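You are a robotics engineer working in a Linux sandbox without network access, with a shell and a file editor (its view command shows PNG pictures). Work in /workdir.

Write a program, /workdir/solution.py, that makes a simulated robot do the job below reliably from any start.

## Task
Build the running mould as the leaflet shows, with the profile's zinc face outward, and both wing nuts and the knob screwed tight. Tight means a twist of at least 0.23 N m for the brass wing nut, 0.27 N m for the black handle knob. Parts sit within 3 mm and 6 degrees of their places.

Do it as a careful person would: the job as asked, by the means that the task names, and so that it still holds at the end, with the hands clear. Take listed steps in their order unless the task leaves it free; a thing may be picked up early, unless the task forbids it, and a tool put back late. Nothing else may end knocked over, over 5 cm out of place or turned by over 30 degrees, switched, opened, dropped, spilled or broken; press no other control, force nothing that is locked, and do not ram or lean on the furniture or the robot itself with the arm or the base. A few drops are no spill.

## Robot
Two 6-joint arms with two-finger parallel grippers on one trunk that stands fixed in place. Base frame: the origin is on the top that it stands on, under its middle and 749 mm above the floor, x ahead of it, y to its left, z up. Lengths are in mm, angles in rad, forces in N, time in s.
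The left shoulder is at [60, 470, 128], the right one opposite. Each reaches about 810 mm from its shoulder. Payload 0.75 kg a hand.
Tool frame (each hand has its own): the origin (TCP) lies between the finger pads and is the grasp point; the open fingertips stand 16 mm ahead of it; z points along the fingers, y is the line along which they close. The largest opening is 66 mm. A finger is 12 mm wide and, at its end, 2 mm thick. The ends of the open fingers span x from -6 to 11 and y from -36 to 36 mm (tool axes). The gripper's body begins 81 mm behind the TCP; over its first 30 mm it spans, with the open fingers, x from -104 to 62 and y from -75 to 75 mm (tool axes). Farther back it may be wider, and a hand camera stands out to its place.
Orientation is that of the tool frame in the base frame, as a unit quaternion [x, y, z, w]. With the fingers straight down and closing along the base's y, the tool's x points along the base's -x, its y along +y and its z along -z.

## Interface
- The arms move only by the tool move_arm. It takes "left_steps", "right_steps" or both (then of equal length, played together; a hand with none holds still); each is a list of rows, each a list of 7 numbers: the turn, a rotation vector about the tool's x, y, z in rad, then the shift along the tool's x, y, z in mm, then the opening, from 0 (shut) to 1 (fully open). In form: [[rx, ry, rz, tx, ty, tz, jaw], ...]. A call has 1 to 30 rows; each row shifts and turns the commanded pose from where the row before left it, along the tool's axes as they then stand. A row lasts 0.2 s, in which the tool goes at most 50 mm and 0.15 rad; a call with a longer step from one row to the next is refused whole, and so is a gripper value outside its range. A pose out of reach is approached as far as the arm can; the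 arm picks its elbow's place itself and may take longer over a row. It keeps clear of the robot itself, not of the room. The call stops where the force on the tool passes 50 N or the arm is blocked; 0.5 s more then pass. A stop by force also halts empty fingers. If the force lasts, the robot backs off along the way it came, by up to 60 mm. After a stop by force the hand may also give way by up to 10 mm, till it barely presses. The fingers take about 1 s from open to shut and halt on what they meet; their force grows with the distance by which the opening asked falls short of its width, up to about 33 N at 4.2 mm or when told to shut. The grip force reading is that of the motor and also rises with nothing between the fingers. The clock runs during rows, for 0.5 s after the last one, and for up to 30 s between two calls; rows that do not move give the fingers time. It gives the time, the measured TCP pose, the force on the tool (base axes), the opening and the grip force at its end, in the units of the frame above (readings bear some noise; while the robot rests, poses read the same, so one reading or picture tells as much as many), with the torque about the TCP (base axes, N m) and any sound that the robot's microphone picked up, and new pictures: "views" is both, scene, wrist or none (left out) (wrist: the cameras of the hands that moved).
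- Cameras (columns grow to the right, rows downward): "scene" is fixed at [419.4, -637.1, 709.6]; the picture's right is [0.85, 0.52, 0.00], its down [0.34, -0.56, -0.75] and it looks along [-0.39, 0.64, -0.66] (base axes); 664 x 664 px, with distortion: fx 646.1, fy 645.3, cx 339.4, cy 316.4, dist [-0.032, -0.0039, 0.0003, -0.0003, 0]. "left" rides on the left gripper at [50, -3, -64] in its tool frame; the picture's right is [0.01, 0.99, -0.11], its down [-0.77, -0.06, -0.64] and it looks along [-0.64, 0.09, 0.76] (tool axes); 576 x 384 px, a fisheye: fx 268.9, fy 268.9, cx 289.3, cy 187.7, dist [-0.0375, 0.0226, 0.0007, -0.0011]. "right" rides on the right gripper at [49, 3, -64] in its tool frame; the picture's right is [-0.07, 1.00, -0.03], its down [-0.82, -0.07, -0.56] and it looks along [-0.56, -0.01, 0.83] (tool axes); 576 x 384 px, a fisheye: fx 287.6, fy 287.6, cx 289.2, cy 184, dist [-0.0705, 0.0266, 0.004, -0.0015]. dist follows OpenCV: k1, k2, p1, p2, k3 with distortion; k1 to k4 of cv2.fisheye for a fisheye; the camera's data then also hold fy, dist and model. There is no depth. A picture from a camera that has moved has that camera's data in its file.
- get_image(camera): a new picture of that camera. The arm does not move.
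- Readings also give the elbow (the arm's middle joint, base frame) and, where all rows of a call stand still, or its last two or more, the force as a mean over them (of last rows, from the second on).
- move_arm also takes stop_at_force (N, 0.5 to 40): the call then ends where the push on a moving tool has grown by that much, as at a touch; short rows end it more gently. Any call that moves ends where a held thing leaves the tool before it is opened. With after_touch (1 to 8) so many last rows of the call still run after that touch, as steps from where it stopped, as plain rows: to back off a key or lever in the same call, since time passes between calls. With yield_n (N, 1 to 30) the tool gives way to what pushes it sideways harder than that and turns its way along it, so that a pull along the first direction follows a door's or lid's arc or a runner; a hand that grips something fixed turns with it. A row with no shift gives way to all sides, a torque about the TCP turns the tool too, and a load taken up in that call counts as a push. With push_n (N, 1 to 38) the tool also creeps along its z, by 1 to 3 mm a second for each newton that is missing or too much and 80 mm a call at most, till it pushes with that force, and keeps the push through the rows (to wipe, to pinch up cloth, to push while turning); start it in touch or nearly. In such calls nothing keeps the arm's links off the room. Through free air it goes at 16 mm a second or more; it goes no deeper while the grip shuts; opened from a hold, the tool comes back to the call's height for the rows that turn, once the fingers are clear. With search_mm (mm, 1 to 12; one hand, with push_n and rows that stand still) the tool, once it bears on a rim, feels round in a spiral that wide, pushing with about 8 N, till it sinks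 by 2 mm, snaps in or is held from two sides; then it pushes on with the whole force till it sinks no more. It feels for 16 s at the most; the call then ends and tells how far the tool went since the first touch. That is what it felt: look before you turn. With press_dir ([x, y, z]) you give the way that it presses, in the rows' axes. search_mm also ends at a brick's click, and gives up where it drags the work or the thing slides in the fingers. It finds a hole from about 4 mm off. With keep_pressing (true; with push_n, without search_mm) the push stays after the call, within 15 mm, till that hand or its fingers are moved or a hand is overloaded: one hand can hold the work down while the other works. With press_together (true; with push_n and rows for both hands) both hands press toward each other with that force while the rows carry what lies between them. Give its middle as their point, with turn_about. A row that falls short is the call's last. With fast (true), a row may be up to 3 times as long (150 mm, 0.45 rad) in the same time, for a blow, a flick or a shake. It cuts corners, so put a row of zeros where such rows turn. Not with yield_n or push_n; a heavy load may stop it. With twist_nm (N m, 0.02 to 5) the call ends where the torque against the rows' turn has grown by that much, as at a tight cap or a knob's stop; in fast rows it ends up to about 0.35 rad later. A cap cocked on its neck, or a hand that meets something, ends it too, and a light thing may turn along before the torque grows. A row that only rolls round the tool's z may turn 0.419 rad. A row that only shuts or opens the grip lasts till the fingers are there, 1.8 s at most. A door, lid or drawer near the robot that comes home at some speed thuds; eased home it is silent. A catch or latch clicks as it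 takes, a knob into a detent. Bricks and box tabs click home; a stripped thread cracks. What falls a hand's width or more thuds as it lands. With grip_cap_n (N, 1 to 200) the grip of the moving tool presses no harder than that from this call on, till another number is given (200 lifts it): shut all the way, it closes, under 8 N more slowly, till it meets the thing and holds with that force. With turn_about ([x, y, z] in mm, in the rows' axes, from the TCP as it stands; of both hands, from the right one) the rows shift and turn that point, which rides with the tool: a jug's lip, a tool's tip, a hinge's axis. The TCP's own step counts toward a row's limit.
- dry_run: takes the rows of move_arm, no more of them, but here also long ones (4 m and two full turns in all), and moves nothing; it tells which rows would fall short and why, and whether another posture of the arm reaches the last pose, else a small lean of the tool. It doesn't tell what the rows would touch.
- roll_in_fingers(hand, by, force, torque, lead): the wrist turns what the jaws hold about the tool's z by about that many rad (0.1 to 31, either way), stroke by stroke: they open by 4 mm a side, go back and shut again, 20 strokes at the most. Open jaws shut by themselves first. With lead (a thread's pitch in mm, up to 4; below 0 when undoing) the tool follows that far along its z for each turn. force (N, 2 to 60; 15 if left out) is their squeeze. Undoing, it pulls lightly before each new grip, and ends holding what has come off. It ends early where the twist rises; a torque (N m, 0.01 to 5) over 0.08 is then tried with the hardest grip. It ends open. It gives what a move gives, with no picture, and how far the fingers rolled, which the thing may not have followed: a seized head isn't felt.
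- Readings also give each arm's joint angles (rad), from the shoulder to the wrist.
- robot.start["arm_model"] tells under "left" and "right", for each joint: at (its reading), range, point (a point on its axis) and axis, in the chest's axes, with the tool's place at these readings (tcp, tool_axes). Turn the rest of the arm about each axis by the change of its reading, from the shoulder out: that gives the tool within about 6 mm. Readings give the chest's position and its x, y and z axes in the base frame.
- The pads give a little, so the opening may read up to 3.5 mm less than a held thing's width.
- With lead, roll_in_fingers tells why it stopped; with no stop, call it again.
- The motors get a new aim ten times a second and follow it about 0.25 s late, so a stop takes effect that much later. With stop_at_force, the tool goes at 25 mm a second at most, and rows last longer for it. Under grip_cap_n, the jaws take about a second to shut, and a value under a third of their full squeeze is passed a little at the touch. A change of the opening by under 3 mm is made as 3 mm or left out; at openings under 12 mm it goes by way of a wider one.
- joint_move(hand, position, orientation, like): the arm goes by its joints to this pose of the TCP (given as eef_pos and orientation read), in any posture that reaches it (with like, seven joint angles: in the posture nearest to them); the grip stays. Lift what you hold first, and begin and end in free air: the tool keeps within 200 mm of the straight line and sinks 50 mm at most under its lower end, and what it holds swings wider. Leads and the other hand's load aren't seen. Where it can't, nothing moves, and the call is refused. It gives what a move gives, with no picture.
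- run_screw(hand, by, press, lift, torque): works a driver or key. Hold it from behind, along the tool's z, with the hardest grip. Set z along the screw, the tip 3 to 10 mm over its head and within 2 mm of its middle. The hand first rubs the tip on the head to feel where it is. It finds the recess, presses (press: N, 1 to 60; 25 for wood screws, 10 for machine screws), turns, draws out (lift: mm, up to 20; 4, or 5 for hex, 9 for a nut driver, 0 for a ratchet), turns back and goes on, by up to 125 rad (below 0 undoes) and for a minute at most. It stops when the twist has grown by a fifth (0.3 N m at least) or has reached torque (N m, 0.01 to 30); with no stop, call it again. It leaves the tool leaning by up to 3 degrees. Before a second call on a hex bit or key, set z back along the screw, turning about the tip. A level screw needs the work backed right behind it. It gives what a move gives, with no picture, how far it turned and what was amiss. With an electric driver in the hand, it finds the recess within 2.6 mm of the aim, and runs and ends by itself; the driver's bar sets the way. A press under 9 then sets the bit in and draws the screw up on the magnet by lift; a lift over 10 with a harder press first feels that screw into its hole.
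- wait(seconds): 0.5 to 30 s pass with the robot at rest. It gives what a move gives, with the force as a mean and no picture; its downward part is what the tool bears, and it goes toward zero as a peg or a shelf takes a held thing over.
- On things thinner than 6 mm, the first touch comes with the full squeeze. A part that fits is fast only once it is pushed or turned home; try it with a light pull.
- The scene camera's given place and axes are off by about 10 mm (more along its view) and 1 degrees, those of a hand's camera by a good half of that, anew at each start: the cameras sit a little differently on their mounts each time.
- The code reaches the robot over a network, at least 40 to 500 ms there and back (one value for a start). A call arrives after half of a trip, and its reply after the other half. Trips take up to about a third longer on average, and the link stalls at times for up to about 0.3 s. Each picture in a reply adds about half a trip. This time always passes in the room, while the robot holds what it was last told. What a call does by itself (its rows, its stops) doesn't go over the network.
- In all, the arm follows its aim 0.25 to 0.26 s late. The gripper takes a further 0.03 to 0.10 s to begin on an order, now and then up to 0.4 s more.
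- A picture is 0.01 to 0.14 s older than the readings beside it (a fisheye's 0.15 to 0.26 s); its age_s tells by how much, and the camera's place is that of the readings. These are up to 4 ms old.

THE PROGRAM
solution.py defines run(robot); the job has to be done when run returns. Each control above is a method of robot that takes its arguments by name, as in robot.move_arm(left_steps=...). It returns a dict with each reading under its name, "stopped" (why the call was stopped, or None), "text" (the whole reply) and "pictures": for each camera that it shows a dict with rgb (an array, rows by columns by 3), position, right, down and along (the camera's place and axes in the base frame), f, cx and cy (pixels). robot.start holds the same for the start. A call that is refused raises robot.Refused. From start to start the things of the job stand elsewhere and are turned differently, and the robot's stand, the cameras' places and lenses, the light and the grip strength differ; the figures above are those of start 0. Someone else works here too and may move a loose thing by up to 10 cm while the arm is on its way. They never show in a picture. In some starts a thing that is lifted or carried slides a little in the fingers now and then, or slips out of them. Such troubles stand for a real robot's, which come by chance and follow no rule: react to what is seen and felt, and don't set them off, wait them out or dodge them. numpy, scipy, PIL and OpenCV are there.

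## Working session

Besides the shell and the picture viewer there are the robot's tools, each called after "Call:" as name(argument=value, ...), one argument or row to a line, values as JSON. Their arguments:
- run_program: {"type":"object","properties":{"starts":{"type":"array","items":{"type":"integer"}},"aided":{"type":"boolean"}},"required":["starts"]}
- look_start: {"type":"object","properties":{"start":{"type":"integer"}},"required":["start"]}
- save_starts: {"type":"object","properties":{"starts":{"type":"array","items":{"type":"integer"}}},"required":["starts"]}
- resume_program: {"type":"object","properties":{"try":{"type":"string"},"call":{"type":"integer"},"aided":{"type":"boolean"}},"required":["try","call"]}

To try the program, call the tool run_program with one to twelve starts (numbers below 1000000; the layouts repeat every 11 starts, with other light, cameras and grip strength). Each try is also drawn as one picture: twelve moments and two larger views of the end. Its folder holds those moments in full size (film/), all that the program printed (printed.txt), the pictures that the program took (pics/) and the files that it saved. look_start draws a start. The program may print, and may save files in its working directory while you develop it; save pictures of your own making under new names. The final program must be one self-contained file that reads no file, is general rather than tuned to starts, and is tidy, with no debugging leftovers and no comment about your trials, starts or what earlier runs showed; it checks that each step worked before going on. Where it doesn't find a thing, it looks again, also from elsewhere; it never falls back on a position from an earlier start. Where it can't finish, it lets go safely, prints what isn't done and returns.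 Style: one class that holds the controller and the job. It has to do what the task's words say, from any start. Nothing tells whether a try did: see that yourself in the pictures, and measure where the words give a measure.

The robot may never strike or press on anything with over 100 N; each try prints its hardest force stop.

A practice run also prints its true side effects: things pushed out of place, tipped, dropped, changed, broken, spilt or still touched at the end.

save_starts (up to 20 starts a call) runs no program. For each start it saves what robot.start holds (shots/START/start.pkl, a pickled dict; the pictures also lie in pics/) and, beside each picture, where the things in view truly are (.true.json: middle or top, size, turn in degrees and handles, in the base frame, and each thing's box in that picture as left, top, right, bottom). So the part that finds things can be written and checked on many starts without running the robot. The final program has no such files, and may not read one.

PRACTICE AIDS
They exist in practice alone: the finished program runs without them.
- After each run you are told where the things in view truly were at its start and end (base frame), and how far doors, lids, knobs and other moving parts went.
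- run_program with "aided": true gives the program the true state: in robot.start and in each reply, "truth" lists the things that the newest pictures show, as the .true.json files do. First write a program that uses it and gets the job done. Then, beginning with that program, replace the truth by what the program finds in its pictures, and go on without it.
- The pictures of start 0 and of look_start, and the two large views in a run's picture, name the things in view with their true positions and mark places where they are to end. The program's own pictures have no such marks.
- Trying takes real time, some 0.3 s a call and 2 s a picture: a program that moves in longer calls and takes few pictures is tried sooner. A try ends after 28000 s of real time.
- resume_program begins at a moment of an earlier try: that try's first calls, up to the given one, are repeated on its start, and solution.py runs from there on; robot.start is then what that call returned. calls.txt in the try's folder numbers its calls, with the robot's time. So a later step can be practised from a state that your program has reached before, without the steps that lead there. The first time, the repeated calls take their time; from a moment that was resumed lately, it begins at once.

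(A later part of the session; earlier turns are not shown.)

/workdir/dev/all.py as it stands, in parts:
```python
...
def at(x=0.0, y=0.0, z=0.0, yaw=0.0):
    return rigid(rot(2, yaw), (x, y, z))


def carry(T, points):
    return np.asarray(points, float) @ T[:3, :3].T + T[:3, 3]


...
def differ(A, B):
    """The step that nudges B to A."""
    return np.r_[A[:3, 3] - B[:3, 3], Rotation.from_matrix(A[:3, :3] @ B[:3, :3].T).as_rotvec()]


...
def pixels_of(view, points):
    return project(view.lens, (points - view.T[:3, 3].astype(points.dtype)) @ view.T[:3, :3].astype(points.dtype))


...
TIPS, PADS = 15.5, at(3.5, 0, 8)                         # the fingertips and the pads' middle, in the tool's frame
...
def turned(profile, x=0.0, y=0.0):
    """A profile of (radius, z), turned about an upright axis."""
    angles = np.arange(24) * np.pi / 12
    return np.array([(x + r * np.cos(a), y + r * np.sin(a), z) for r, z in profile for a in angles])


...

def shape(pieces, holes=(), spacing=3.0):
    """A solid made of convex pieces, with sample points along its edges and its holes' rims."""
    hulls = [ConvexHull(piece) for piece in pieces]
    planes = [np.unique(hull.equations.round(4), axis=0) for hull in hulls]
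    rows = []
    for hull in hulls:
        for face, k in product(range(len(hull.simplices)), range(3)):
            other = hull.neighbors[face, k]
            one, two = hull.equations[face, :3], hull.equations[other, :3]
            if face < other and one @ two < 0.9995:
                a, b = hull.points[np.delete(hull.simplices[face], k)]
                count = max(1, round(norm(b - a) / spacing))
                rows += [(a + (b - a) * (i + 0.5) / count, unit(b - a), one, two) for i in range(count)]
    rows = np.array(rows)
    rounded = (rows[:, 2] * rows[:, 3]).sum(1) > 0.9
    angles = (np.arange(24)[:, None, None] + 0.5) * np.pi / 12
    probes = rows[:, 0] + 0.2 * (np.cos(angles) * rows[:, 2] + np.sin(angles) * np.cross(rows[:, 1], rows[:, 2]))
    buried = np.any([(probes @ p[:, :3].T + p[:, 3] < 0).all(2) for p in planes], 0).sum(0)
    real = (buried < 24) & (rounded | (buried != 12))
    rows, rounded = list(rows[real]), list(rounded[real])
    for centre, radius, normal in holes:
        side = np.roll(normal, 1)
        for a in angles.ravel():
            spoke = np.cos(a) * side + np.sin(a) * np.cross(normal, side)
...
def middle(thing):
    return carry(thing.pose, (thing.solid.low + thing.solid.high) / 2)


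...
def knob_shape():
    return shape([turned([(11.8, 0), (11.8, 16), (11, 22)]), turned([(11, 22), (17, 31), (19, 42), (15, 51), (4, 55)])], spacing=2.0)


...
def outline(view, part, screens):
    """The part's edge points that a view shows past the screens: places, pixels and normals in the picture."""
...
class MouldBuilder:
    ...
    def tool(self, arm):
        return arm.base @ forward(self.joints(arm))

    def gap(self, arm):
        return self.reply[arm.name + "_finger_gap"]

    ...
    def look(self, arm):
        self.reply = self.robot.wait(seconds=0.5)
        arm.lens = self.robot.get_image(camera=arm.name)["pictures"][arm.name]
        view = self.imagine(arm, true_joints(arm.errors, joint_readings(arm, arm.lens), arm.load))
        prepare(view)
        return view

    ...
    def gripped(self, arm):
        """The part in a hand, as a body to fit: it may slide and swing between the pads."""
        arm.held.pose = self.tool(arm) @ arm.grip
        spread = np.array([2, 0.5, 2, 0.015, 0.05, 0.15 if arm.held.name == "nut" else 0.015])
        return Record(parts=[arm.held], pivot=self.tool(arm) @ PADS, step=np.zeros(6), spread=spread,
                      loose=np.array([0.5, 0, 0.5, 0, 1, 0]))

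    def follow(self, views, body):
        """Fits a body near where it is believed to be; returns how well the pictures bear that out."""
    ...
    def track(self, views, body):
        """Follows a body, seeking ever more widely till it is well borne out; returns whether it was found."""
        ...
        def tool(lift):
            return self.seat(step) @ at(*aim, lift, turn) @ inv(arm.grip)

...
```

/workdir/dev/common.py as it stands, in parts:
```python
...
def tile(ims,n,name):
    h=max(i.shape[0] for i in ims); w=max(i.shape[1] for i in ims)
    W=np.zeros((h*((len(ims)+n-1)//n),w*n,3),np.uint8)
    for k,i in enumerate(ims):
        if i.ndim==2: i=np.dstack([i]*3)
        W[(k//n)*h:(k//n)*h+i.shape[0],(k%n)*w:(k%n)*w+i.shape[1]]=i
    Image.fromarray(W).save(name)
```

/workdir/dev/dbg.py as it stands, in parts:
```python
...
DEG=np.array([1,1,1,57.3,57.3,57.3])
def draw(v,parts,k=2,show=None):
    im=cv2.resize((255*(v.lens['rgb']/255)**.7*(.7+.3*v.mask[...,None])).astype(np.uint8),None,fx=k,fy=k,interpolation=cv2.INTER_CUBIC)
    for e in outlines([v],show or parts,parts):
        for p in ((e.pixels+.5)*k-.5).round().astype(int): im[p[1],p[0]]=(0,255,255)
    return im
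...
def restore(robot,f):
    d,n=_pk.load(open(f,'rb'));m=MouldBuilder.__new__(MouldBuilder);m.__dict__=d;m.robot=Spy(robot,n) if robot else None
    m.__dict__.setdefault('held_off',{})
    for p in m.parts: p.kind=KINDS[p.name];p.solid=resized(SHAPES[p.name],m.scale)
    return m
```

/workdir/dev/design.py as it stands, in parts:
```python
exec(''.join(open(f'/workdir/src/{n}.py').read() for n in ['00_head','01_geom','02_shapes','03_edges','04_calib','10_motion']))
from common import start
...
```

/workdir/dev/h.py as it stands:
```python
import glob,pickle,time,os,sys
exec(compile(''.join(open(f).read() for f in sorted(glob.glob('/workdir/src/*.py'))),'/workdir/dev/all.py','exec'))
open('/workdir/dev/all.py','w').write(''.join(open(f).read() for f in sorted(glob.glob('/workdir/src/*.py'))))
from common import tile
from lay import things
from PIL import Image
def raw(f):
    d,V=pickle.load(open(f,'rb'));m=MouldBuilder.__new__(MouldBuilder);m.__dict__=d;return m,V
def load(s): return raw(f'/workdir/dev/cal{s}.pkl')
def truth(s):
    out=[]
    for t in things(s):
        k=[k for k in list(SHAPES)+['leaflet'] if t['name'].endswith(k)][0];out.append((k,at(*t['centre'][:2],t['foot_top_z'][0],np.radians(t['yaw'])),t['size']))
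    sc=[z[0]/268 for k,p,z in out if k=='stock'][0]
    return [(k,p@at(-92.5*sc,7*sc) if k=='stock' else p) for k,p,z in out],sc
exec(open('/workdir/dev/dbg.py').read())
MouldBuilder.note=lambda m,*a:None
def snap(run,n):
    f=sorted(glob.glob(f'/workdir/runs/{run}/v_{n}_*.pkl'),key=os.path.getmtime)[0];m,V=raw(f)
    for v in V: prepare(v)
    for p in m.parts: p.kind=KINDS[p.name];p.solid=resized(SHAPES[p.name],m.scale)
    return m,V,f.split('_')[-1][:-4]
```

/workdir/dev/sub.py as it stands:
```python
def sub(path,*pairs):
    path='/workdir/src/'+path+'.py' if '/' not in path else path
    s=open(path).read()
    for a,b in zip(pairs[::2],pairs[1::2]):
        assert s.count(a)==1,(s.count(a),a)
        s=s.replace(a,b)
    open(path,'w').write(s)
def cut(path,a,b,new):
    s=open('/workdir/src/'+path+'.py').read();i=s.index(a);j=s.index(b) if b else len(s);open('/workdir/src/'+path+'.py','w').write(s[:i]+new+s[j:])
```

View /workdir/dev/a.png

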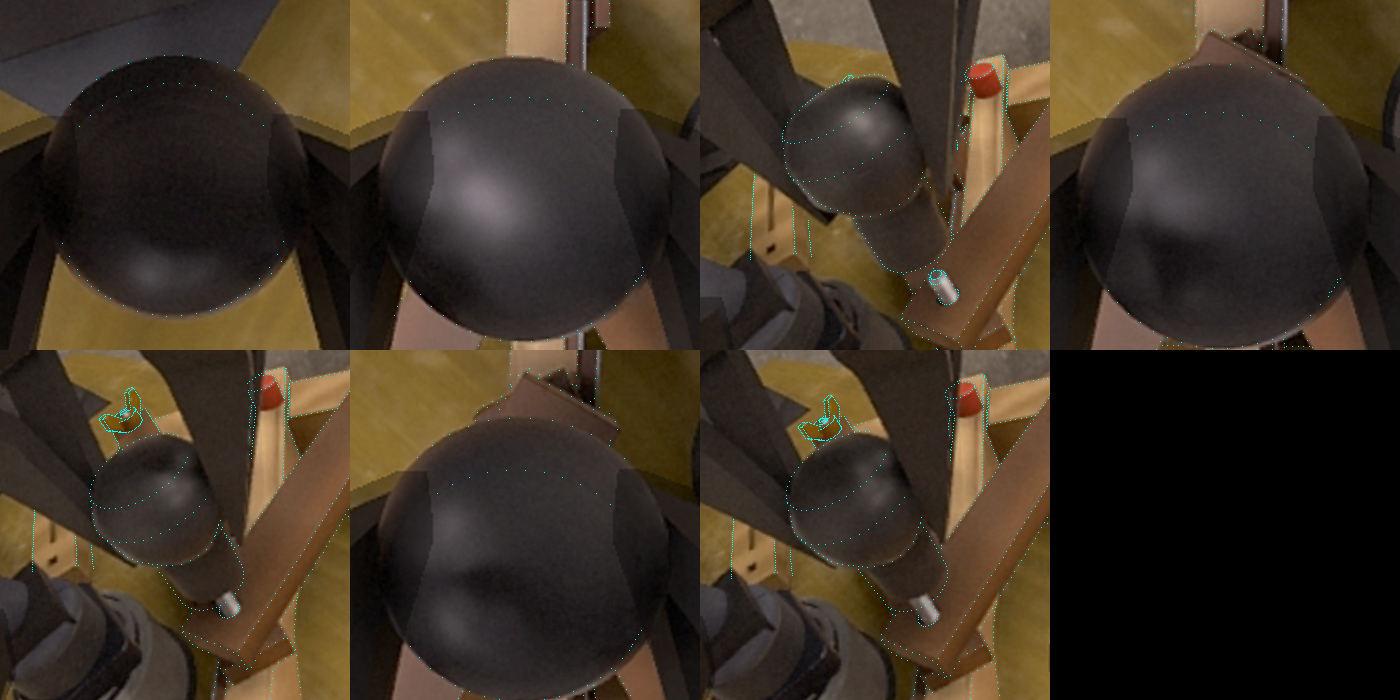

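```bash
cd /workdir/dev && cat > t2.py <<'EOF'
from h import *
for d in sorted(glob.glob('/workdir/runs/029_*'))+sorted(glob.glob('/workdir/runs/026_*')):
    out=[]
    for f in sorted(glob.glob(d+'/v_*_knob.pkl'),key=lambda f:int(f.split('_')[-2])):
        m,V=raw(f)
        for a in m.arms:
            if a.held: out.append('%s:%s t%d g%.1f'%(f.split('_')[-2],carry(a.grip,(0,0,42*m.scale)).round(0).astype(int),np.degrees(np.arcsin(a.grip[0,2])),m.gap(a)))
    if out: print(d[-7:],*(out if len(out)<9 else out[:3]+out[-3:]))
EOF
python3 t2.py; grep -v "?" ../runs/029_start30/log.txt | awk '$1>=1380 && $1<=1700' | grep "off\|TRUE knob\|lower\|take" | grep -v "lower.* [1-9][0-9]\.[0-9]\] " | cut -c1-70 | awk '{printf "%s |", $0} NR%3==0{print ""}'
```

```text
start23 1091:[ 0  0 -1] t0 g33.5 1101:[ 1  0 -3] t1 g33.5 1110:[ 1  1 -2] t1 g33.2
start24 1022:[ 1  0 -2] t0 g34.8 1033:[ 2  1 -4] t0 g34.8 1041:[ 2  0 -4] t1 g34.8 1050:[ 2  0 -3] t1 g34.8
start26 1055:[ 0  0 -1] t0 g32.8 1065:[ 1  0 -2] t1 g32.8 1071:[ 1  0 -2] t1 g32.8 1079:[ 0  1 -1] t0 g32.8 1088:[-1  0 -1] t0 g32.8
start27 998:[2 0 0] t10 g32.2 1009:[2 1 1] t12 g32.2 1015:[2 0 1] t9 g32.2 1023:[2 1 1] t9 g32.2
start29 1474:[ 0  0 -3] t0 g34.6 1485:[ 1  0 -4] t1 g34.6 1493:[ 1  1 -4] t1 g34.6 1502:[ 1  1 -4] t1 g34.6
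start30 1388:[ 1  0 -1] t10 g33.3 1398:[ 2  0 -1] t11 g33.3 1408:[ 1  0 -1] t12 g33.3 1636:[6 1 1] t29 g33.7 1648:[6 1 2] t29 g33.7 1658:[6 1 2] t29 g33.7
start31 1012:[4 0 1] t20 g34.6 1025:[5 0 1] t21 g33.4 1035:[ 6  0 -6] t15 g33.2 1043:[ 6  0 -6] t13 g33.2 1051:[ 7  0 -6] t12 g33.2 1058:[ 7  0 -6] t12 g33.2 1063:[ 7  0 -6] t11 g33.2 1069:[ 7  0 -6] t8 g33.2
start32 1028:[-1  0 -3] t0 g34.2 1039:[ 0  0 -4] t1 g34.2 1045:[ 0  1 -4] t1 g34.2 1053:[ 0  0 -4] t1 g34.2 1059:[ 0  1 -4] t1 g34.2 1067:[ 0  1 -4] t1 g34.2
start12 1110:[ 2  0 -1] t0 g33.2 1120:[ 3  0 -2] t0 g33.2 1128:[1 0 0] t0 g33.2 1135:[1 0 0] t0 g33.2
start14 1060:[-1  0 -2] t0 g33.5 1070:[-1  1 -4] t0 g33.5 1080:[ 1  1 -5] t3 g33.5 1086:[ 0  1 -4] t1 g33.5 1093:[ 0  1 -4] t1 g33.5
start15 921:[ 0  0 -1] t0 g32.5 932:[ 1  0 -3] t0 g32.5 939:[ 1  0 -2] t0 g32.5
start18 1245:[ 0  0 -2] t0 g34.6 1256:[ 1  1 -3] t0 g34.6 1266:[ 1  0 -3] t2 g34.6 1272:[ 1  0 -3] t1 g34.6 1282:[ 1  0 -3] t2 g34.6 1288:[ 1  0 -3] t1 g34.6 1301:[ 1  0 -3] t1 g34.6
start19 970:[2 0 0] t10 g33.5 980:[2 0 0] t11 g33.1 988:[ 1  0 -2] t14 g33.1 1062:[ 1  0 -2] t15 g33.1 1068:[ 1  0 -2] t14 g33.1 1074:[ 1  0 -3] t15 g33.1
  1381 lower [74.2 333.8 8.8] [0.5 -1.7 3.8] |  1382 lower [74.2 333.9 3.5] [-0.1 -1.7 3.2] |  1383 lower [74.2 334.4 0.9] [-1.5 -1.4 3.8] |
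  1384 lower [74.4 333.5 -0.8] [-1.0 -1.0 2.7] |  1388 TRUE knob [73.0, 336.0, 71.0] yaw 68.00 tilt 0 |  1388 take knob None left tilt 10.00 0.26 |
  1396 TRUE knob [241.0, 76.0, 150.0] yaw 136.00 tilt 0 |  1398 off [-0.3 -1.3 21.9] [-18.7 -28.1 -9.1] |  1406 TRUE knob [242.0, 76.0, 145.0] yaw 136.00 tilt 2 |
  1408 off [-0.2 -0.8 16.9] [-12.1 -8.6 2.4] |  1414 off [0.3 0.0 16.9] [3.5 -2.8 1.9] |  1415 lower [243.6 73.4 8.6] [2.5 -4.7 8.1] |
  1416 lower [243.7 73.4 8.5] [2.1 -4.3 13.8] |  1419 TRUE knob [240.0, 78.0, 140.0] yaw 136.00 tilt 3 |  1421 off [1.9 2.0 12.5] [7.4 1.5 3.9] |
  1424 TRUE knob [240.0, 78.0, 149.0] yaw 136.00 tilt 3 |  1426 off [2.1 1.5 21.4] [-0.2 -2.4 3.4] |  1438 off [-0.7 -2.2 21.1] [-6.5 -5.9 3.8] |
  1444 TRUE knob [241.0, 75.0, 145.0] yaw 129.00 tilt 5 |  1446 off [-0.9 -0.7 16.8] [-8.6 0.6 -1.7] |  1447 lower [243.2 72.4 8.8] [3.8 -7.6 9.9] |
  1448 lower [243.1 72.5 8.9] [2.7 -5.8 14.7] |  1451 TRUE knob [240.0, 78.0, 140.0] yaw 129.00 tilt 6 |  1453 off [0.6 1.5 12.7] [-3.3 6.9 2.1] |
  1456 TRUE knob [240.0, 77.0, 151.0] yaw 129.00 tilt 6 |  1458 off [0.2 1.4 23.3] [-5.2 11.8 -1.8] |  1464 TRUE knob [241.0, 75.0, 145.0] yaw 129.00 tilt 6 |
  1466 off [-0.6 -0.9 16.8] [0.4 3.7 -7.4] |  1467 lower [243.2 72.9 8.8] [0.7 -2.4 5.8] |  1468 lower [243.1 72.9 8.8] [2.6 -5.3 14.7] |
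  1471 TRUE knob [241.0, 76.0, 140.0] yaw 129.00 tilt 5 |  1473 off [-0.9 -1.1 12.2] [-12.8 -3.8 -4.4] |  1476 TRUE knob [242.0, 75.0, 151.0] yaw 129.00 tilt 5 |
  1478 off [-1.2 -1.9 23.3] [-11.2 -5.1 -9.2] |  1482 TRUE knob [241.0, 77.0, 145.0] yaw 129.00 tilt 6 |  1484 off [0.2 -0.6 17.2] [-2.5 3.2 3.7] |
  1485 lower [243.3 73.3 8.8] [1.1 -1.8 5.5] |  1486 lower [243.2 73.4 8.8] [3.7 -5.4 13.0] |  1489 TRUE knob [241.0, 76.0, 140.0] yaw 130.00 tilt 6 |
  1491 off [-0.5 -1.0 11.9] [-14.5 1.5 6.9] |  1494 TRUE knob [242.0, 76.0, 151.0] yaw 129.00 tilt 6 |  1496 off [-0.2 -1.5 22.8] [-8.0 0.9 0.6] |
  1500 TRUE knob [241.0, 77.0, 145.0] yaw 129.00 tilt 6 |  1502 off [0.3 -0.3 17.1] [5.2 1.1 -6.6] |  1503 lower [242.8 74.0 8.5] [1.6 -2.8 5.7] |
  1504 lower [242.9 73.8 8.5] [2.9 -4.6 13.1] |  1507 TRUE knob [241.0, 77.0, 140.0] yaw 129.00 tilt 6 |  1509 off [-0.2 -0.6 11.9] [-4.1 -0.4 -2.0] |
  1519 TRUE knob [73.0, 337.0, 63.0] yaw 62.00 tilt 6 |  1524 lower [73.7 336.3 9.6] [-0.1 -0.5 2.6] |  1525 lower [73.7 336.3 4.9] [-0.2 -2.0 2.6] |
  1526 lower [74.2 336.5 4.1] [0.9 2.9 23.2] |  1532 TRUE knob [74.0, 343.0, 23.0] yaw 61.00 tilt 0 |  1611 lower [76.1 334.4 8.2] [0.5 -1.1 4.1] |
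  1612 lower [76.2 334.0 3.9] [0.3 -0.6 3.5] |  1613 lower [75.9 334.5 -0.4] [0.9 -1.3 2.8] |  1617 TRUE knob [75.0, 343.0, 69.0] yaw 61.00 tilt 0 |
  1617 take knob None left tilt 30.00 0.79 |  1628 TRUE knob [242.0, 76.0, 150.0] yaw 129.00 tilt 3 |  1630 off [0.8 -1.5 22.0] [-9.7 -27.5 0.2] |
  1634 TRUE knob [241.0, 76.0, 145.0] yaw 129.00 tilt 1 |  1636 off [0.6 -0.1 16.7] [-7.1 -4.8 -3.8] |  1648 off [-0.3 -0.0 17.0] [5.7 2.3 -5.4] |
  1649 lower [247.8 70.2 8.3] [1.0 -1.1 2.9] |  1650 lower [247.7 70.5 3.2] [0.7 -1.4 2.9] |  1651 lower [248.2 70.5 2.4] [2.5 -1.2 6.7] |
  1652 lower [248.3 70.5 2.3] [5.7 -6.0 10.8] |  1653 lower [248.3 70.6 2.3] [6.1 -6.6 14.9] |  1656 TRUE knob [241.0, 75.0, 134.0] yaw 129.00 tilt 0 |
  1658 off [0.6 0.5 6.3] [4.7 24.2 -5.2] |  1679 lower [257.0 -86.0 8.4] [1.1 1.0 4.4] |  1680 lower [256.6 -86.3 2.8] [0.2 0.4 4.6] |
  1681 lower [257.9 -85.8 0.7] [0.5 -0.6 3.1] |
```

```bash
cd /workdir/dev && cat > slides.py <<'EOF'
from h import *
for d in sum([sorted(glob.glob('/workdir/runs/%s_*'%r)) for r in sys.argv[1:]],[]):
    out=[];last=None;seen=set()
    for f in sorted(glob.glob(d+'/v_*.pkl')+glob.glob(d+'/ck_*.pkl'),key=lambda f:int(os.path.basename(f)[:-4].split('_')[1])):
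        n=int(os.path.basename(f)[:-4].split('_')[1])
        m,V=raw(f);A=[a for a in m.arms if a.held]
        if not A: last=None;continue
        a=A[0]
        if last is None or last[0]!=a.held.name: last=[a.held.name,a.grip,m.reply['t']];out.append(a.held.name[:2]);continue
        s=differ(inv(PADS)@a.grip@inv(last[1])@PADS,at())*DEG
        if norm(s[:3])>3.5 or abs(s[4])>4.5: out.append('<%d t%d x%d z%d r%d>'%(n,m.reply['t']-last[2],s[0],s[2],s[4]))
        last[1]=a.grip
    print(d[-7:],*out)
EOF
python3 slides.py 026 029; grep -h "left the tool" ../runs/02[69]_*/log.txt | cut -c1-60 | awk '{printf "%s |", $0} NR%3==0{print ""}'
```

```text
start11 nu sl st pi <373 t18 x-1 z1 r6> <379 t23 x1 z0 r-5> <392 t42 x0 z0 r13> pl br
start12 nu sl st <246 t19 x-2 z-2 r0> <258 t29 x3 z1 r-1> pi pl br br nu nu kn
start13 sl <149 t5 x1 z5 r9>
start14 sl st pi pl br br <662 t21 x2 z-2 r0> nu nu kn
start15 sl st pi pl br br nu nu kn
start16 sl st pi pl
start17 sl st <291 t53 x0 z5 r0> pi pl br
start18 sl st pi <306 t17 x0 z0 r5> <312 t21 x1 z0 r-5> pl br br nu nu kn
start19 sl st <335 t40 x0 z10 r0> pi <423 t45 x0 z0 r4> pl br br nu nu kn
start20 sl st
start21
start22 nu sl st pi pl br br nu
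start23 sl st pi pl br br nu nu kn
start24 sl st pi <327 t15 x-1 z1 r6> <337 t23 x1 z0 r-6> pl br <488 t23 x0 z1 r-4> br <585 t36 x0 z6 r-1> nu nu kn
start25 sl st <251 t22 x-1 z0 r-19> st pi pl
start26 sl st pi pl <454 t23 x-2 z-6 r-3> <466 t35 x3 z7 r3> br br <649 t29 x1 z0 r-4> nu nu kn
start27 sl st pi pl br br <576 t23 x0 z0 r-8> nu nu kn
start28 nu sl st pi <439 t41 x-1 z0 r10> pl br
start29 sl st pi <289 t0 x0 z0 r7> <330 t67 x0 z0 r-6> pl br br nu nu kn
start30 sl sl st pi <576 t63 x0 z0 r4> pl <704 t18 x0 z0 r-5> <712 t25 x0 z1 r5> br br <901 t33 x0 z0 r-5> nu nu kn <1446 t60 x0 z-4 r0> kn
start31 sl st <245 t38 x0 z17 r0> pi pl br br nu nu kn <1035 t43 x1 z-6 r5>
start32 sl st pi <317 t18 x-2 z3 r9> <327 t29 x1 z-2 r-7> pl br br nu nu kn
   ! 358 move_arm stopped in row 8 (left hand): the held thi |   ! 391 move_arm stopped in row 8 (left hand): the held thi |   ! 565 move_arm stopped in row 12 (left hand): the held th |
   ! 324 move_arm stopped in row 6 (right hand): the held th |   ! 605 move_arm stopped in row 7 (left hand): the held thi |
```

```bash
cd /workdir; grep -v "?" runs/029_start30/log.txt | awk '$1>=270 && $1<=400' | grep -v "lower\|settle" | cut -c1-110 | uniq | head -40; grep -v "?" runs/029_start25/log.txt | awk '$1>=232 && $1<=275' | grep -v "lower\|settle\|follow" | cut -c1-110; grep -h "lower" runs/029_start24/log.txt | awk '{print $1, $NF}' | tr -d ']' | awk '{printf "%s:%s ", $1,$2}' | cut -c1-1100
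```

```text
  280 grip 38.40 38.54 33.80
  283 TRUE slipper [98.0, -159.0, 66.0] yaw 94.00 tilt 0
  283 follow slipper 1 0.27 [0.0 -0.8 3.6 -0.8 3.6 -0.7]
  283 follow slipper 1 0.34 [-7.6 -0.3 -5.6 -0.7 -10.6 0.0]
  283 follow slipper 1 0.17 [-0.5 0.0 0.4 -0.4 -0.1 0.2]
  283 follow slipper 1 0.32 [2.6 -0.0 -6.0 0.1 12.1 -2.6]
  283 take slipper None right tilt 0.00 0.00
  287 TRUE slipper [183.0, -74.0, 61.0] yaw 72.00 tilt 1
  287 follow slipper 1 0.29 [-3.9 -0.2 -6.0 -0.4 -4.6 0.4]
  287 follow slipper 1 0.14 [-1.0 0.1 0.6 -0.4 -0.0 0.1]
  287 follow slipper 1 0.34 [-0.4 0.0 -11.4 0.2 4.5 0.2]
  287 follow slipper 1 0.36 [0.6 0.1 -11.3 0.0 6.0 0.2]
  287 follow slipper 1 0.16 [0.1 -0.0 -0.0 0.1 0.1 0.1]
  307 MISHAP the right hand doesn't get to its place
  307 == checkpoint mishap t 289.00 cpu 82
  316 TRUE slipper [99.0, -156.0, 59.0] yaw 94.00 tilt 3
  316 follow slipper 1 0.30 [-0.8 -0.1 0.2 -0.1 -0.0 0.4]
  316 follow slipper 1 0.30 [-0.8 -0.1 0.2 -0.2 -0.1 0.5]
  316 follow slipper 1 0.30 [-0.8 -0.1 0.2 -0.1 -0.1 0.5]
  318 MISHAP the right arm was stopped
  318 == checkpoint mishap t 303.00 cpu 82
  324 MISHAP the right arm was stopped on its way
  324 == checkpoint mishap t 311.70 cpu 82
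  337 TRUE slipper [102.0, -151.0, 54.0] yaw 91.00 tilt 0
  351 follow slipper 4 0.38 [-8.1 -4.6 0.1 0.0 0.0 0.1]
  351 follow slipper 4 0.91 [-0.2 -0.6 -0.2 0.0 0.0 0.7]
  351 follow slipper 4 0.47 [0.2 0.4 -0.4 -0.0 -0.0 0.8]
  351 find slipper True [102.2 -151.8 -4.1 90.7]
  351 relocated slipper [102.2 -151.8 -4.1 90.7]
  351 site [185.0 -75.0 -3.9 70.0]
  355 follow slipper 1 1.05 [0.3 -0.7 0.1 -0.1 -0.0 -0.0]
  363 follow slipper 1 1.10 [0.3 0.1 0.2 -0.2 -0.0 -0.0]
  376 grip 38.50 38.54 32.90
  379 TRUE slipper [103.0, -152.0, 98.0] yaw 91.00 tilt 1
  379 follow slipper 1 1.27 [0.1 0.4 -0.0 0.3 -0.1 0.2]
  379 take slipper None right tilt 0.00 0.00
  383 TRUE slipper [182.0, -75.0, 92.0] yaw 71.00 tilt 1
  383 follow slipper 1 1.34 [-0.1 0.0 0.2 -0.2 0.1 0.0]
  394 TRUE slipper [184.0, -74.0, 54.0] yaw 70.00 tilt 0
  394 follow slipper 1 1.05 [0.3 -0.3 0.0 -0.1 0.0 0.1]
  237 grip 17.10 17.64 32.80
  240 TRUE stock [-119.0, 206.0, 84.0] yaw 87.00 tilt 1
  240 take stock None left tilt 0.00 0.00
  247 watcher True [79.4 -104.8 100.6]
  249 TRUE stock [179.0, 12.0, 132.0] yaw 150.00 tilt 21
  251 MISHAP the stock doesn't show over the mould
  251 == checkpoint mishap t 383.90 cpu 82
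  261 TRUE stock [-124.0, 201.0, 75.0] yaw 86.00 tilt 6
158:3.0 159:4.0 160:3.3 161:3.4 162:3.5 163:3.7 164:3.6 165:3.8 166:2.5 181:-3.0 182:-3.2 183:3.7 184:9.0 208:4.0 209:3.4 210:3.8 211:4.4 212:4.3 213:4.3 214:3.4 215:3.3 238:1.4 239:1.3 240:1.5 241:1.1 246:2.1 247:1.9 248:1.5 249:1.4 250:1.5 251:1.6 252:2.0 253:1.1 254:1.6 259:1.8 260:1.3 262:1.0 264:1.4 266:1.5 268:2.0 270:2.1 272:3.8 274:6.8 276:7.6 278:9.4 280:10.8 309:4.0 310:3.6 311:3.5 312:3.4 313:3.6 338:3.2 339:3.9 340:3.4 341:3.4 346:3.8 347:2.4 348:3.4 349:4.2 350:3.9 351:3.6 352:4.0 353:3.0 354:4.0 355:5.4 356:7.9 357:13.3 383:3.6 384:3.1 385:3.6 386:3.6 387:3.5 388:3.1 389:3.9 390:3.5 416:3.1 417:2.0 418:2.4 423:1.6 424:2.0 425:2.2 426:2.5 427:2.8 428:2.4 429:2.3 430:2.6 431:2.3 432:2.7 433:5.7 434:8.4 435:11.7 464:3.8 465:4.4 466:3.8 467:13.9 499:3.3 500:3.0 501:2.8 506:4.1 507:3.0 508:3.0 513:2.9 514:3.0 515:5.7 516:9.7 517:12.9 545:4.4 546:3.8 547:4.3 548:11.5 594:2.7 595:2.5 600:0.7 601:4.5 602:6.6 603:9.3 604:10.3 605:12.3 634:3.2 635:4.1 636:3.5 637:3.9 638:4.0 639:2.5 655:3.6 656:3.6 657:2.1 658:3.0 659:11.8 660:13.2 688:3.9 689:3.7 690:3.7 691:5.3 704:3.4 705:4.5 
```

```bash
cd /workdir
cd dev && cat > t3.py <<'EOF'
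from h import *
ims=[];k=5
for run,n in [('029_start23',1101),('029_start24',1041),('029_start26',1071),('029_start27',1015),('029_start29',1493),('029_start30',1446),('029_start32',1045),('026_start19',1062)]:
    m,V,name=snap(run,n);a=[a for a in m.arms if a.held][0];m.track(V,m.gripped(a));v=V[1]
    c=pixels_of(v,middle(a.held)[None])[0];k=int(round(norm(middle(a.held)-v.T[:3,3])/50))
    im=np.pad(draw(v,m.parts,k,[a.held]),((175,175),(175,175),(0,0)));x,y=((c+.5)*k).astype(int).clip(0,(576*k,384*k));ims.append(im[y:y+350,x:x+350])
tile(ims,4,'a.png')
EOF
python3 t3.py
```

```text
(no output)
```

View /workdir/dev/a.png

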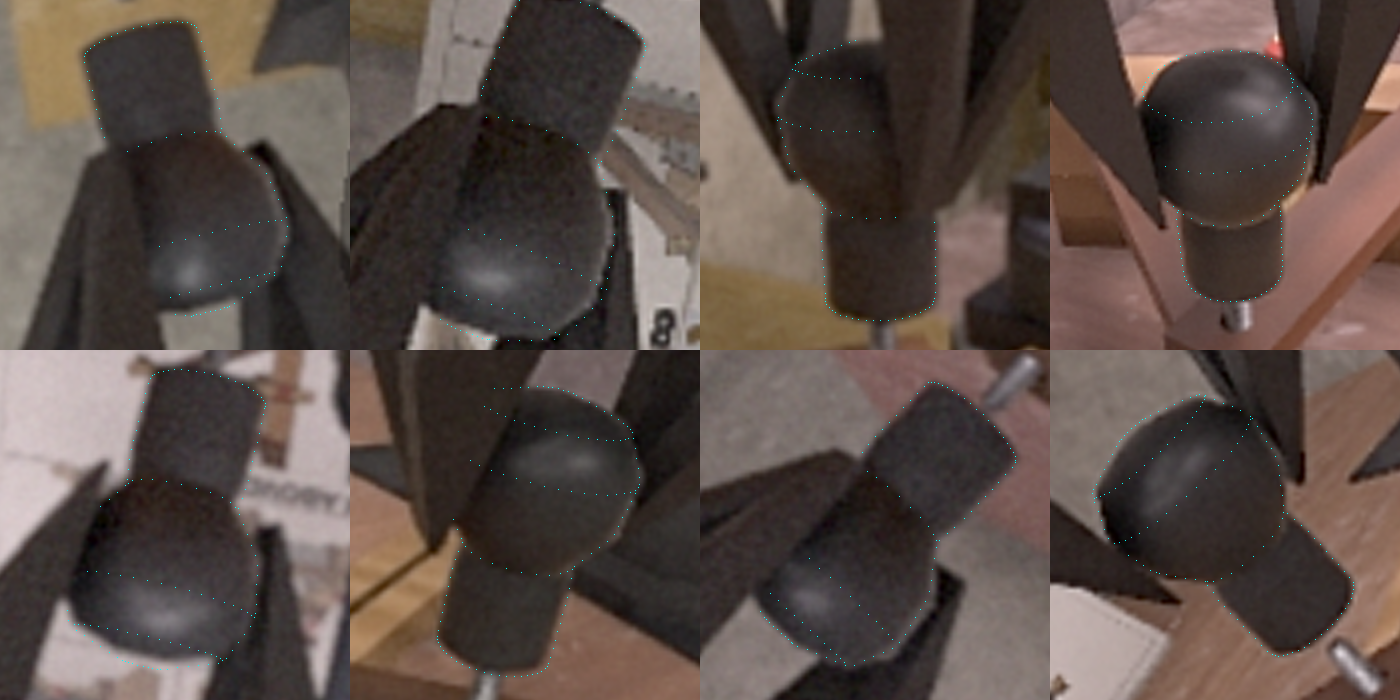

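```bash
cd /workdir/dev && python3 - <<'EOF'
from sub import *
sub('02_shapes','def shape(pieces, holes=(), spacing=3.0):','def shape(pieces, holes=(), spacing=3.0, crease=0.45):',
'''along its edges and its holes' rims."""''','''along its edges and its holes' rims.

    An edge that bends by less than the crease shows only where it is the solid's outline."""''',
'.sum(1) > 0.9\n','.sum(1) > np.cos(crease)\n',
'''    return shape([turned([(11.8, 0), (11.8, 16), (11, 22)]), turned([(11, 22), (17, 31), (19, 42), (15, 51), (4, 55)])], spacing=2.0)''',
'''    neck, ball = [(11.8, 0), (11.8, 16), (11, 22)], [(11, 22), (17, 31), (19, 42), (15, 51), (4, 55)]
    return shape([turned(neck), turned(ball)], spacing=2.0, crease=1.0)''')
EOF
cat > t4.py <<'EOF'
from h import *
import re
for d in sorted(glob.glob('/workdir/runs/029_*')):
    L=open(d+'/log.txt').read().split('\n')
    for i,l in enumerate(L):
        w=l.split()
        if len(w)>2 and w[1]=='take' and w[2] in sys.argv[1:]:
            m,V,name=snap(os.path.basename(d),w[0]);a=[a for a in m.arms if a.held][0];p=a.held
            tr=[x for x in L[:i] if 'TRUE '+name in x][-1];z=float(re.findall(r'[-\d.]+',tr.split('[')[1])[2])
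            g=a.grip;z0=middle(m.gripped(a).parts[0])[2];out=[]
            for s in range(0,36 if name=='slipper' else 21,5):
                a.grip=inv(m.tool(a))@at(z=-s)@m.tool(a)@g;r=m.follow(V,m.gripped(a));out.append('%.2f/%.0f'%(r,z0-middle(p)[2]))
            print(d[-7:],w[0],name,'true %.0f'%(z0-z),*out)
EOF
python3 t4.py plate stock slipper | sort -k3,3 -s
```

```text
start22 535 plate true 0 1.09/4 0.92/4 1.02/9 0.74/13 0.75/13
start23 418 plate true 1 1.52/-6 0.96/2 0.96/5 0.46/13 -0.05/21
start24 394 plate true 1 0.68/-1 0.35/5 0.95/5 0.47/11 0.29/19
start25 564 plate true 14 0.36/-3 0.83/3 1.10/10 1.12/12 1.01/19
start26 443 plate true 2 0.37/1 1.01/2 0.31/7 0.09/13 0.25/19
start27 380 plate true -1 0.61/1 0.92/1 0.87/7 0.99/13 0.35/18
start28 473 plate true 2 0.86/0 0.80/4 0.04/9 -0.10/14 0.02/21
start29 392 plate true 1 1.68/-0 1.59/3 1.57/8 1.51/10 0.76/16
start30 694 plate true -1 0.43/-1 0.36/0 0.01/10 0.24/12 -0.12/20
start31 413 plate true 0 1.18/-1 1.07/5 0.87/10 0.80/14 0.29/19
start32 393 plate true 2 0.84/2 1.02/6 0.33/11 0.71/14 0.41/20
start22 318 slipper true -0 1.30/-1 1.28/-1 0.42/7 0.19/16 0.17/22 0.17/24 0.14/26 0.05/37
start23 214 slipper true -0 1.24/-0 1.20/-0 0.56/6 0.17/15 0.15/19 0.11/22 0.12/26 0.10/33
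start24 170 slipper true 1 1.33/-0 0.90/0 0.59/5 0.16/16 0.18/17 0.16/21 0.10/27 0.04/35
start25 194 slipper true -1 1.22/-0 1.16/-0 0.99/0 0.17/16 0.11/23 0.13/24 0.15/25 -0.00/38
start26 226 slipper true 2 1.32/0 1.32/0 0.52/7 0.21/14 0.18/16 0.13/23 0.00/28 0.06/39
start27 185 slipper true -0 1.26/-0 1.37/0 0.17/14 0.13/16 0.15/17 0.16/24 0.08/29 0.05/33
start28 260 slipper true 1 0.91/-0 0.91/-0 0.37/10 0.24/11 0.22/17 0.32/29 0.27/31 0.32/38
start29 161 slipper true -0 1.43/0 0.96/1 0.23/12 0.21/13 0.16/19 0.15/21 0.04/33 0.03/35
start30 283 slipper true 30 0.35/1 0.34/6 0.36/8 0.43/13 0.86/28 1.04/31 1.04/31 1.04/31
start30 379 slipper true -1 1.27/-0 1.27/0 0.32/7 0.12/19 0.13/20 0.08/25 0.05/32 0.05/35
start31 181 slipper true -0 1.55/-0 1.53/-0 0.16/12 0.20/13 0.14/20 0.13/20 0.03/32 0.04/36
start32 148 slipper true -0 1.23/-0 1.25/-0 0.57/7 0.21/18 0.20/18 0.18/21 0.21/24 0.03/33
start22 361 stock true 1 1.36/0 1.13/1 0.35/8 0.28/11 0.11/20
start23 256 stock true 0 1.03/1 1.03/1 0.71/2 0.45/11 0.44/16
start24 219 stock true 1 0.87/1 0.85/1 0.68/3 0.40/10 0.52/11
start25 240 stock true 17 0.24/3 0.31/8 0.45/15 0.75/16 0.74/16
start25 346 stock true 1 1.14/0 1.14/0 0.57/3 0.15/14 0.06/19
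start26 271 stock true 1 0.80/-0 0.83/0 0.39/9 0.35/12 0.06/18
start27 231 stock true -0 0.91/0 0.91/0 0.84/3 0.49/11 0.45/15
start28 303 stock true 1 0.89/0 0.88/0 0.65/2 0.43/11 0.35/17
start29 204 stock true 1 1.24/0 1.07/1 0.72/3 0.42/9 0.27/17
start30 422 stock true -1 1.12/-0 1.09/-0 0.37/9 0.38/13 0.24/19
start31 226 stock true 18 0.28/3 0.36/10 0.74/17 0.76/18 0.73/18
start32 192 stock true -0 0.73/-0 0.73/-0 0.19/6 0.02/14 0.03/17
```

```bash
cd /workdir/dev && cat > t5.py <<'EOF'
from h import *
ims=[]
for run,n in [('029_start22',535),('029_start25',564),('029_start27',380),('029_start30',694),('029_start24',394),('029_start32',393)]:
    m,V,name=snap(run,n);a=[a for a in m.arms if a.held][0];m.gripped(a)
    ims.append(draw(V[0],m.parts,2,[a.held])[:,460:700])
tile(ims,6,'a.png')
EOF
python3 t5.py
```

```text
(no output)
```

View /workdir/dev/a.png

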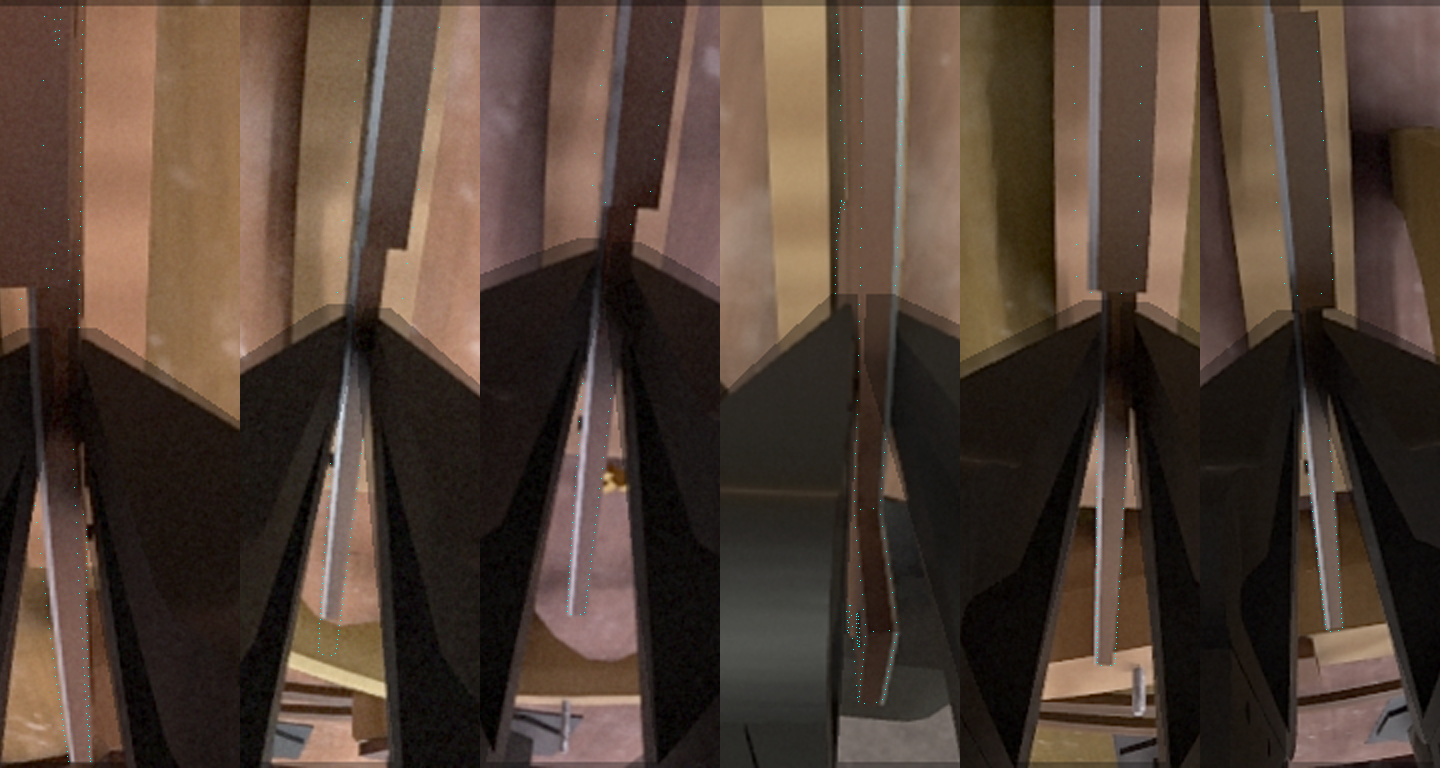

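```bash
cd /workdir/dev && ls ../runs/029_start31/pics | wc -l; ls ../runs/029_start31/pics | sed -n 1,6p; sed -n '1068,1082p' ../runs/029_start31/calls.txt | cut -c1-150; cat > pic.py <<'EOF'
"""pic.py RUN call... : the pictures taken at these calls"""
import sys,glob,numpy as np
from PIL import Image
from common import tile
d='/workdir/runs/'+sys.argv[1]
calls=[int(l.split()[0].strip(':.')) for l in open(d+'/calls.txt') if 'get_image' in l]
F=sorted(glob.glob(d+'/pics/*.png')+glob.glob(d+'/pics/*.jpg'));F=F[len(F)-len(calls):]
tile([(255*(np.array(Image.open(F[calls.index(int(n))]).convert('RGB'))/255)**.6).astype(np.uint8) for n in sys.argv[2:]],2,'a.png')
EOF
python3 pic.py 029_start31 1067 1069 1077 1079
```

```text
728
000_left.json
000_left.png
000_right.json
000_right.png
000_scene.json
000_scene.png
1068 1973.6 s wait
1069 1974.1 s get_image
1070 1976.5 s joint_move
1071 1977.7 s joint_move
1072 1979.0 s joint_move
1073 1980.2 s joint_move
1074 1981.4 s joint_move
1075 1982.7 s joint_move
1076 1984.3 s wait
1077 1984.8 s get_image
1078 1986.5 s wait
1079 1987.0 s get_image
1080 1988.5 s joint_move
1081 1990.5 s move_arm
1082 1993.3 s move_arm
```

View /workdir/dev/a.png

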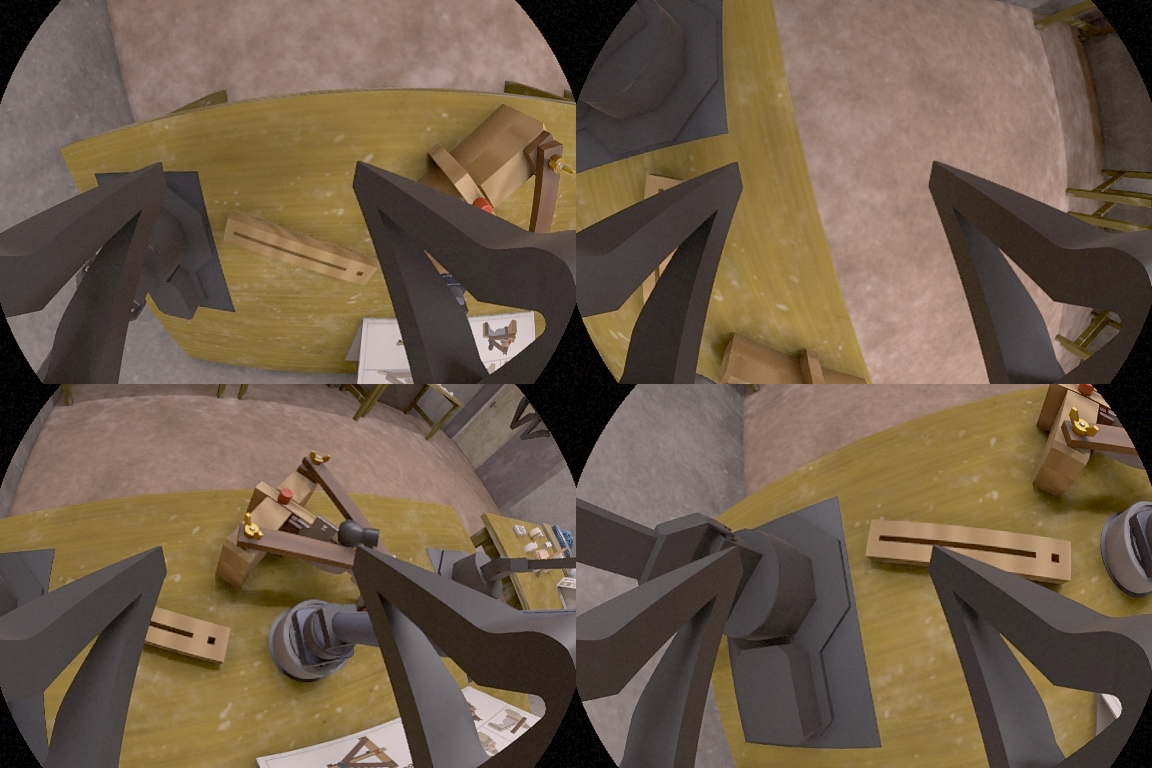

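```bash
cd /workdir/dev && sed -i 's/F=F\[len(F)-len(calls):\]/F=F[3:]/' pic.py && python3 pic.py 029_start31 1067 1069 1077 1079; python3 - <<'EOF'
from h import *
m=restore(None,'/workdir/runs/029_start31/ck_1079.pkl');print([(m.gap(a),m.reply[a.name+'_grip_force'],a.held is None) for a in m.arms],m.scale)
EOF
```

```text
[(32.5, 33.3, True), (65.9, 0.0, True)] 0.9887881745279746
```

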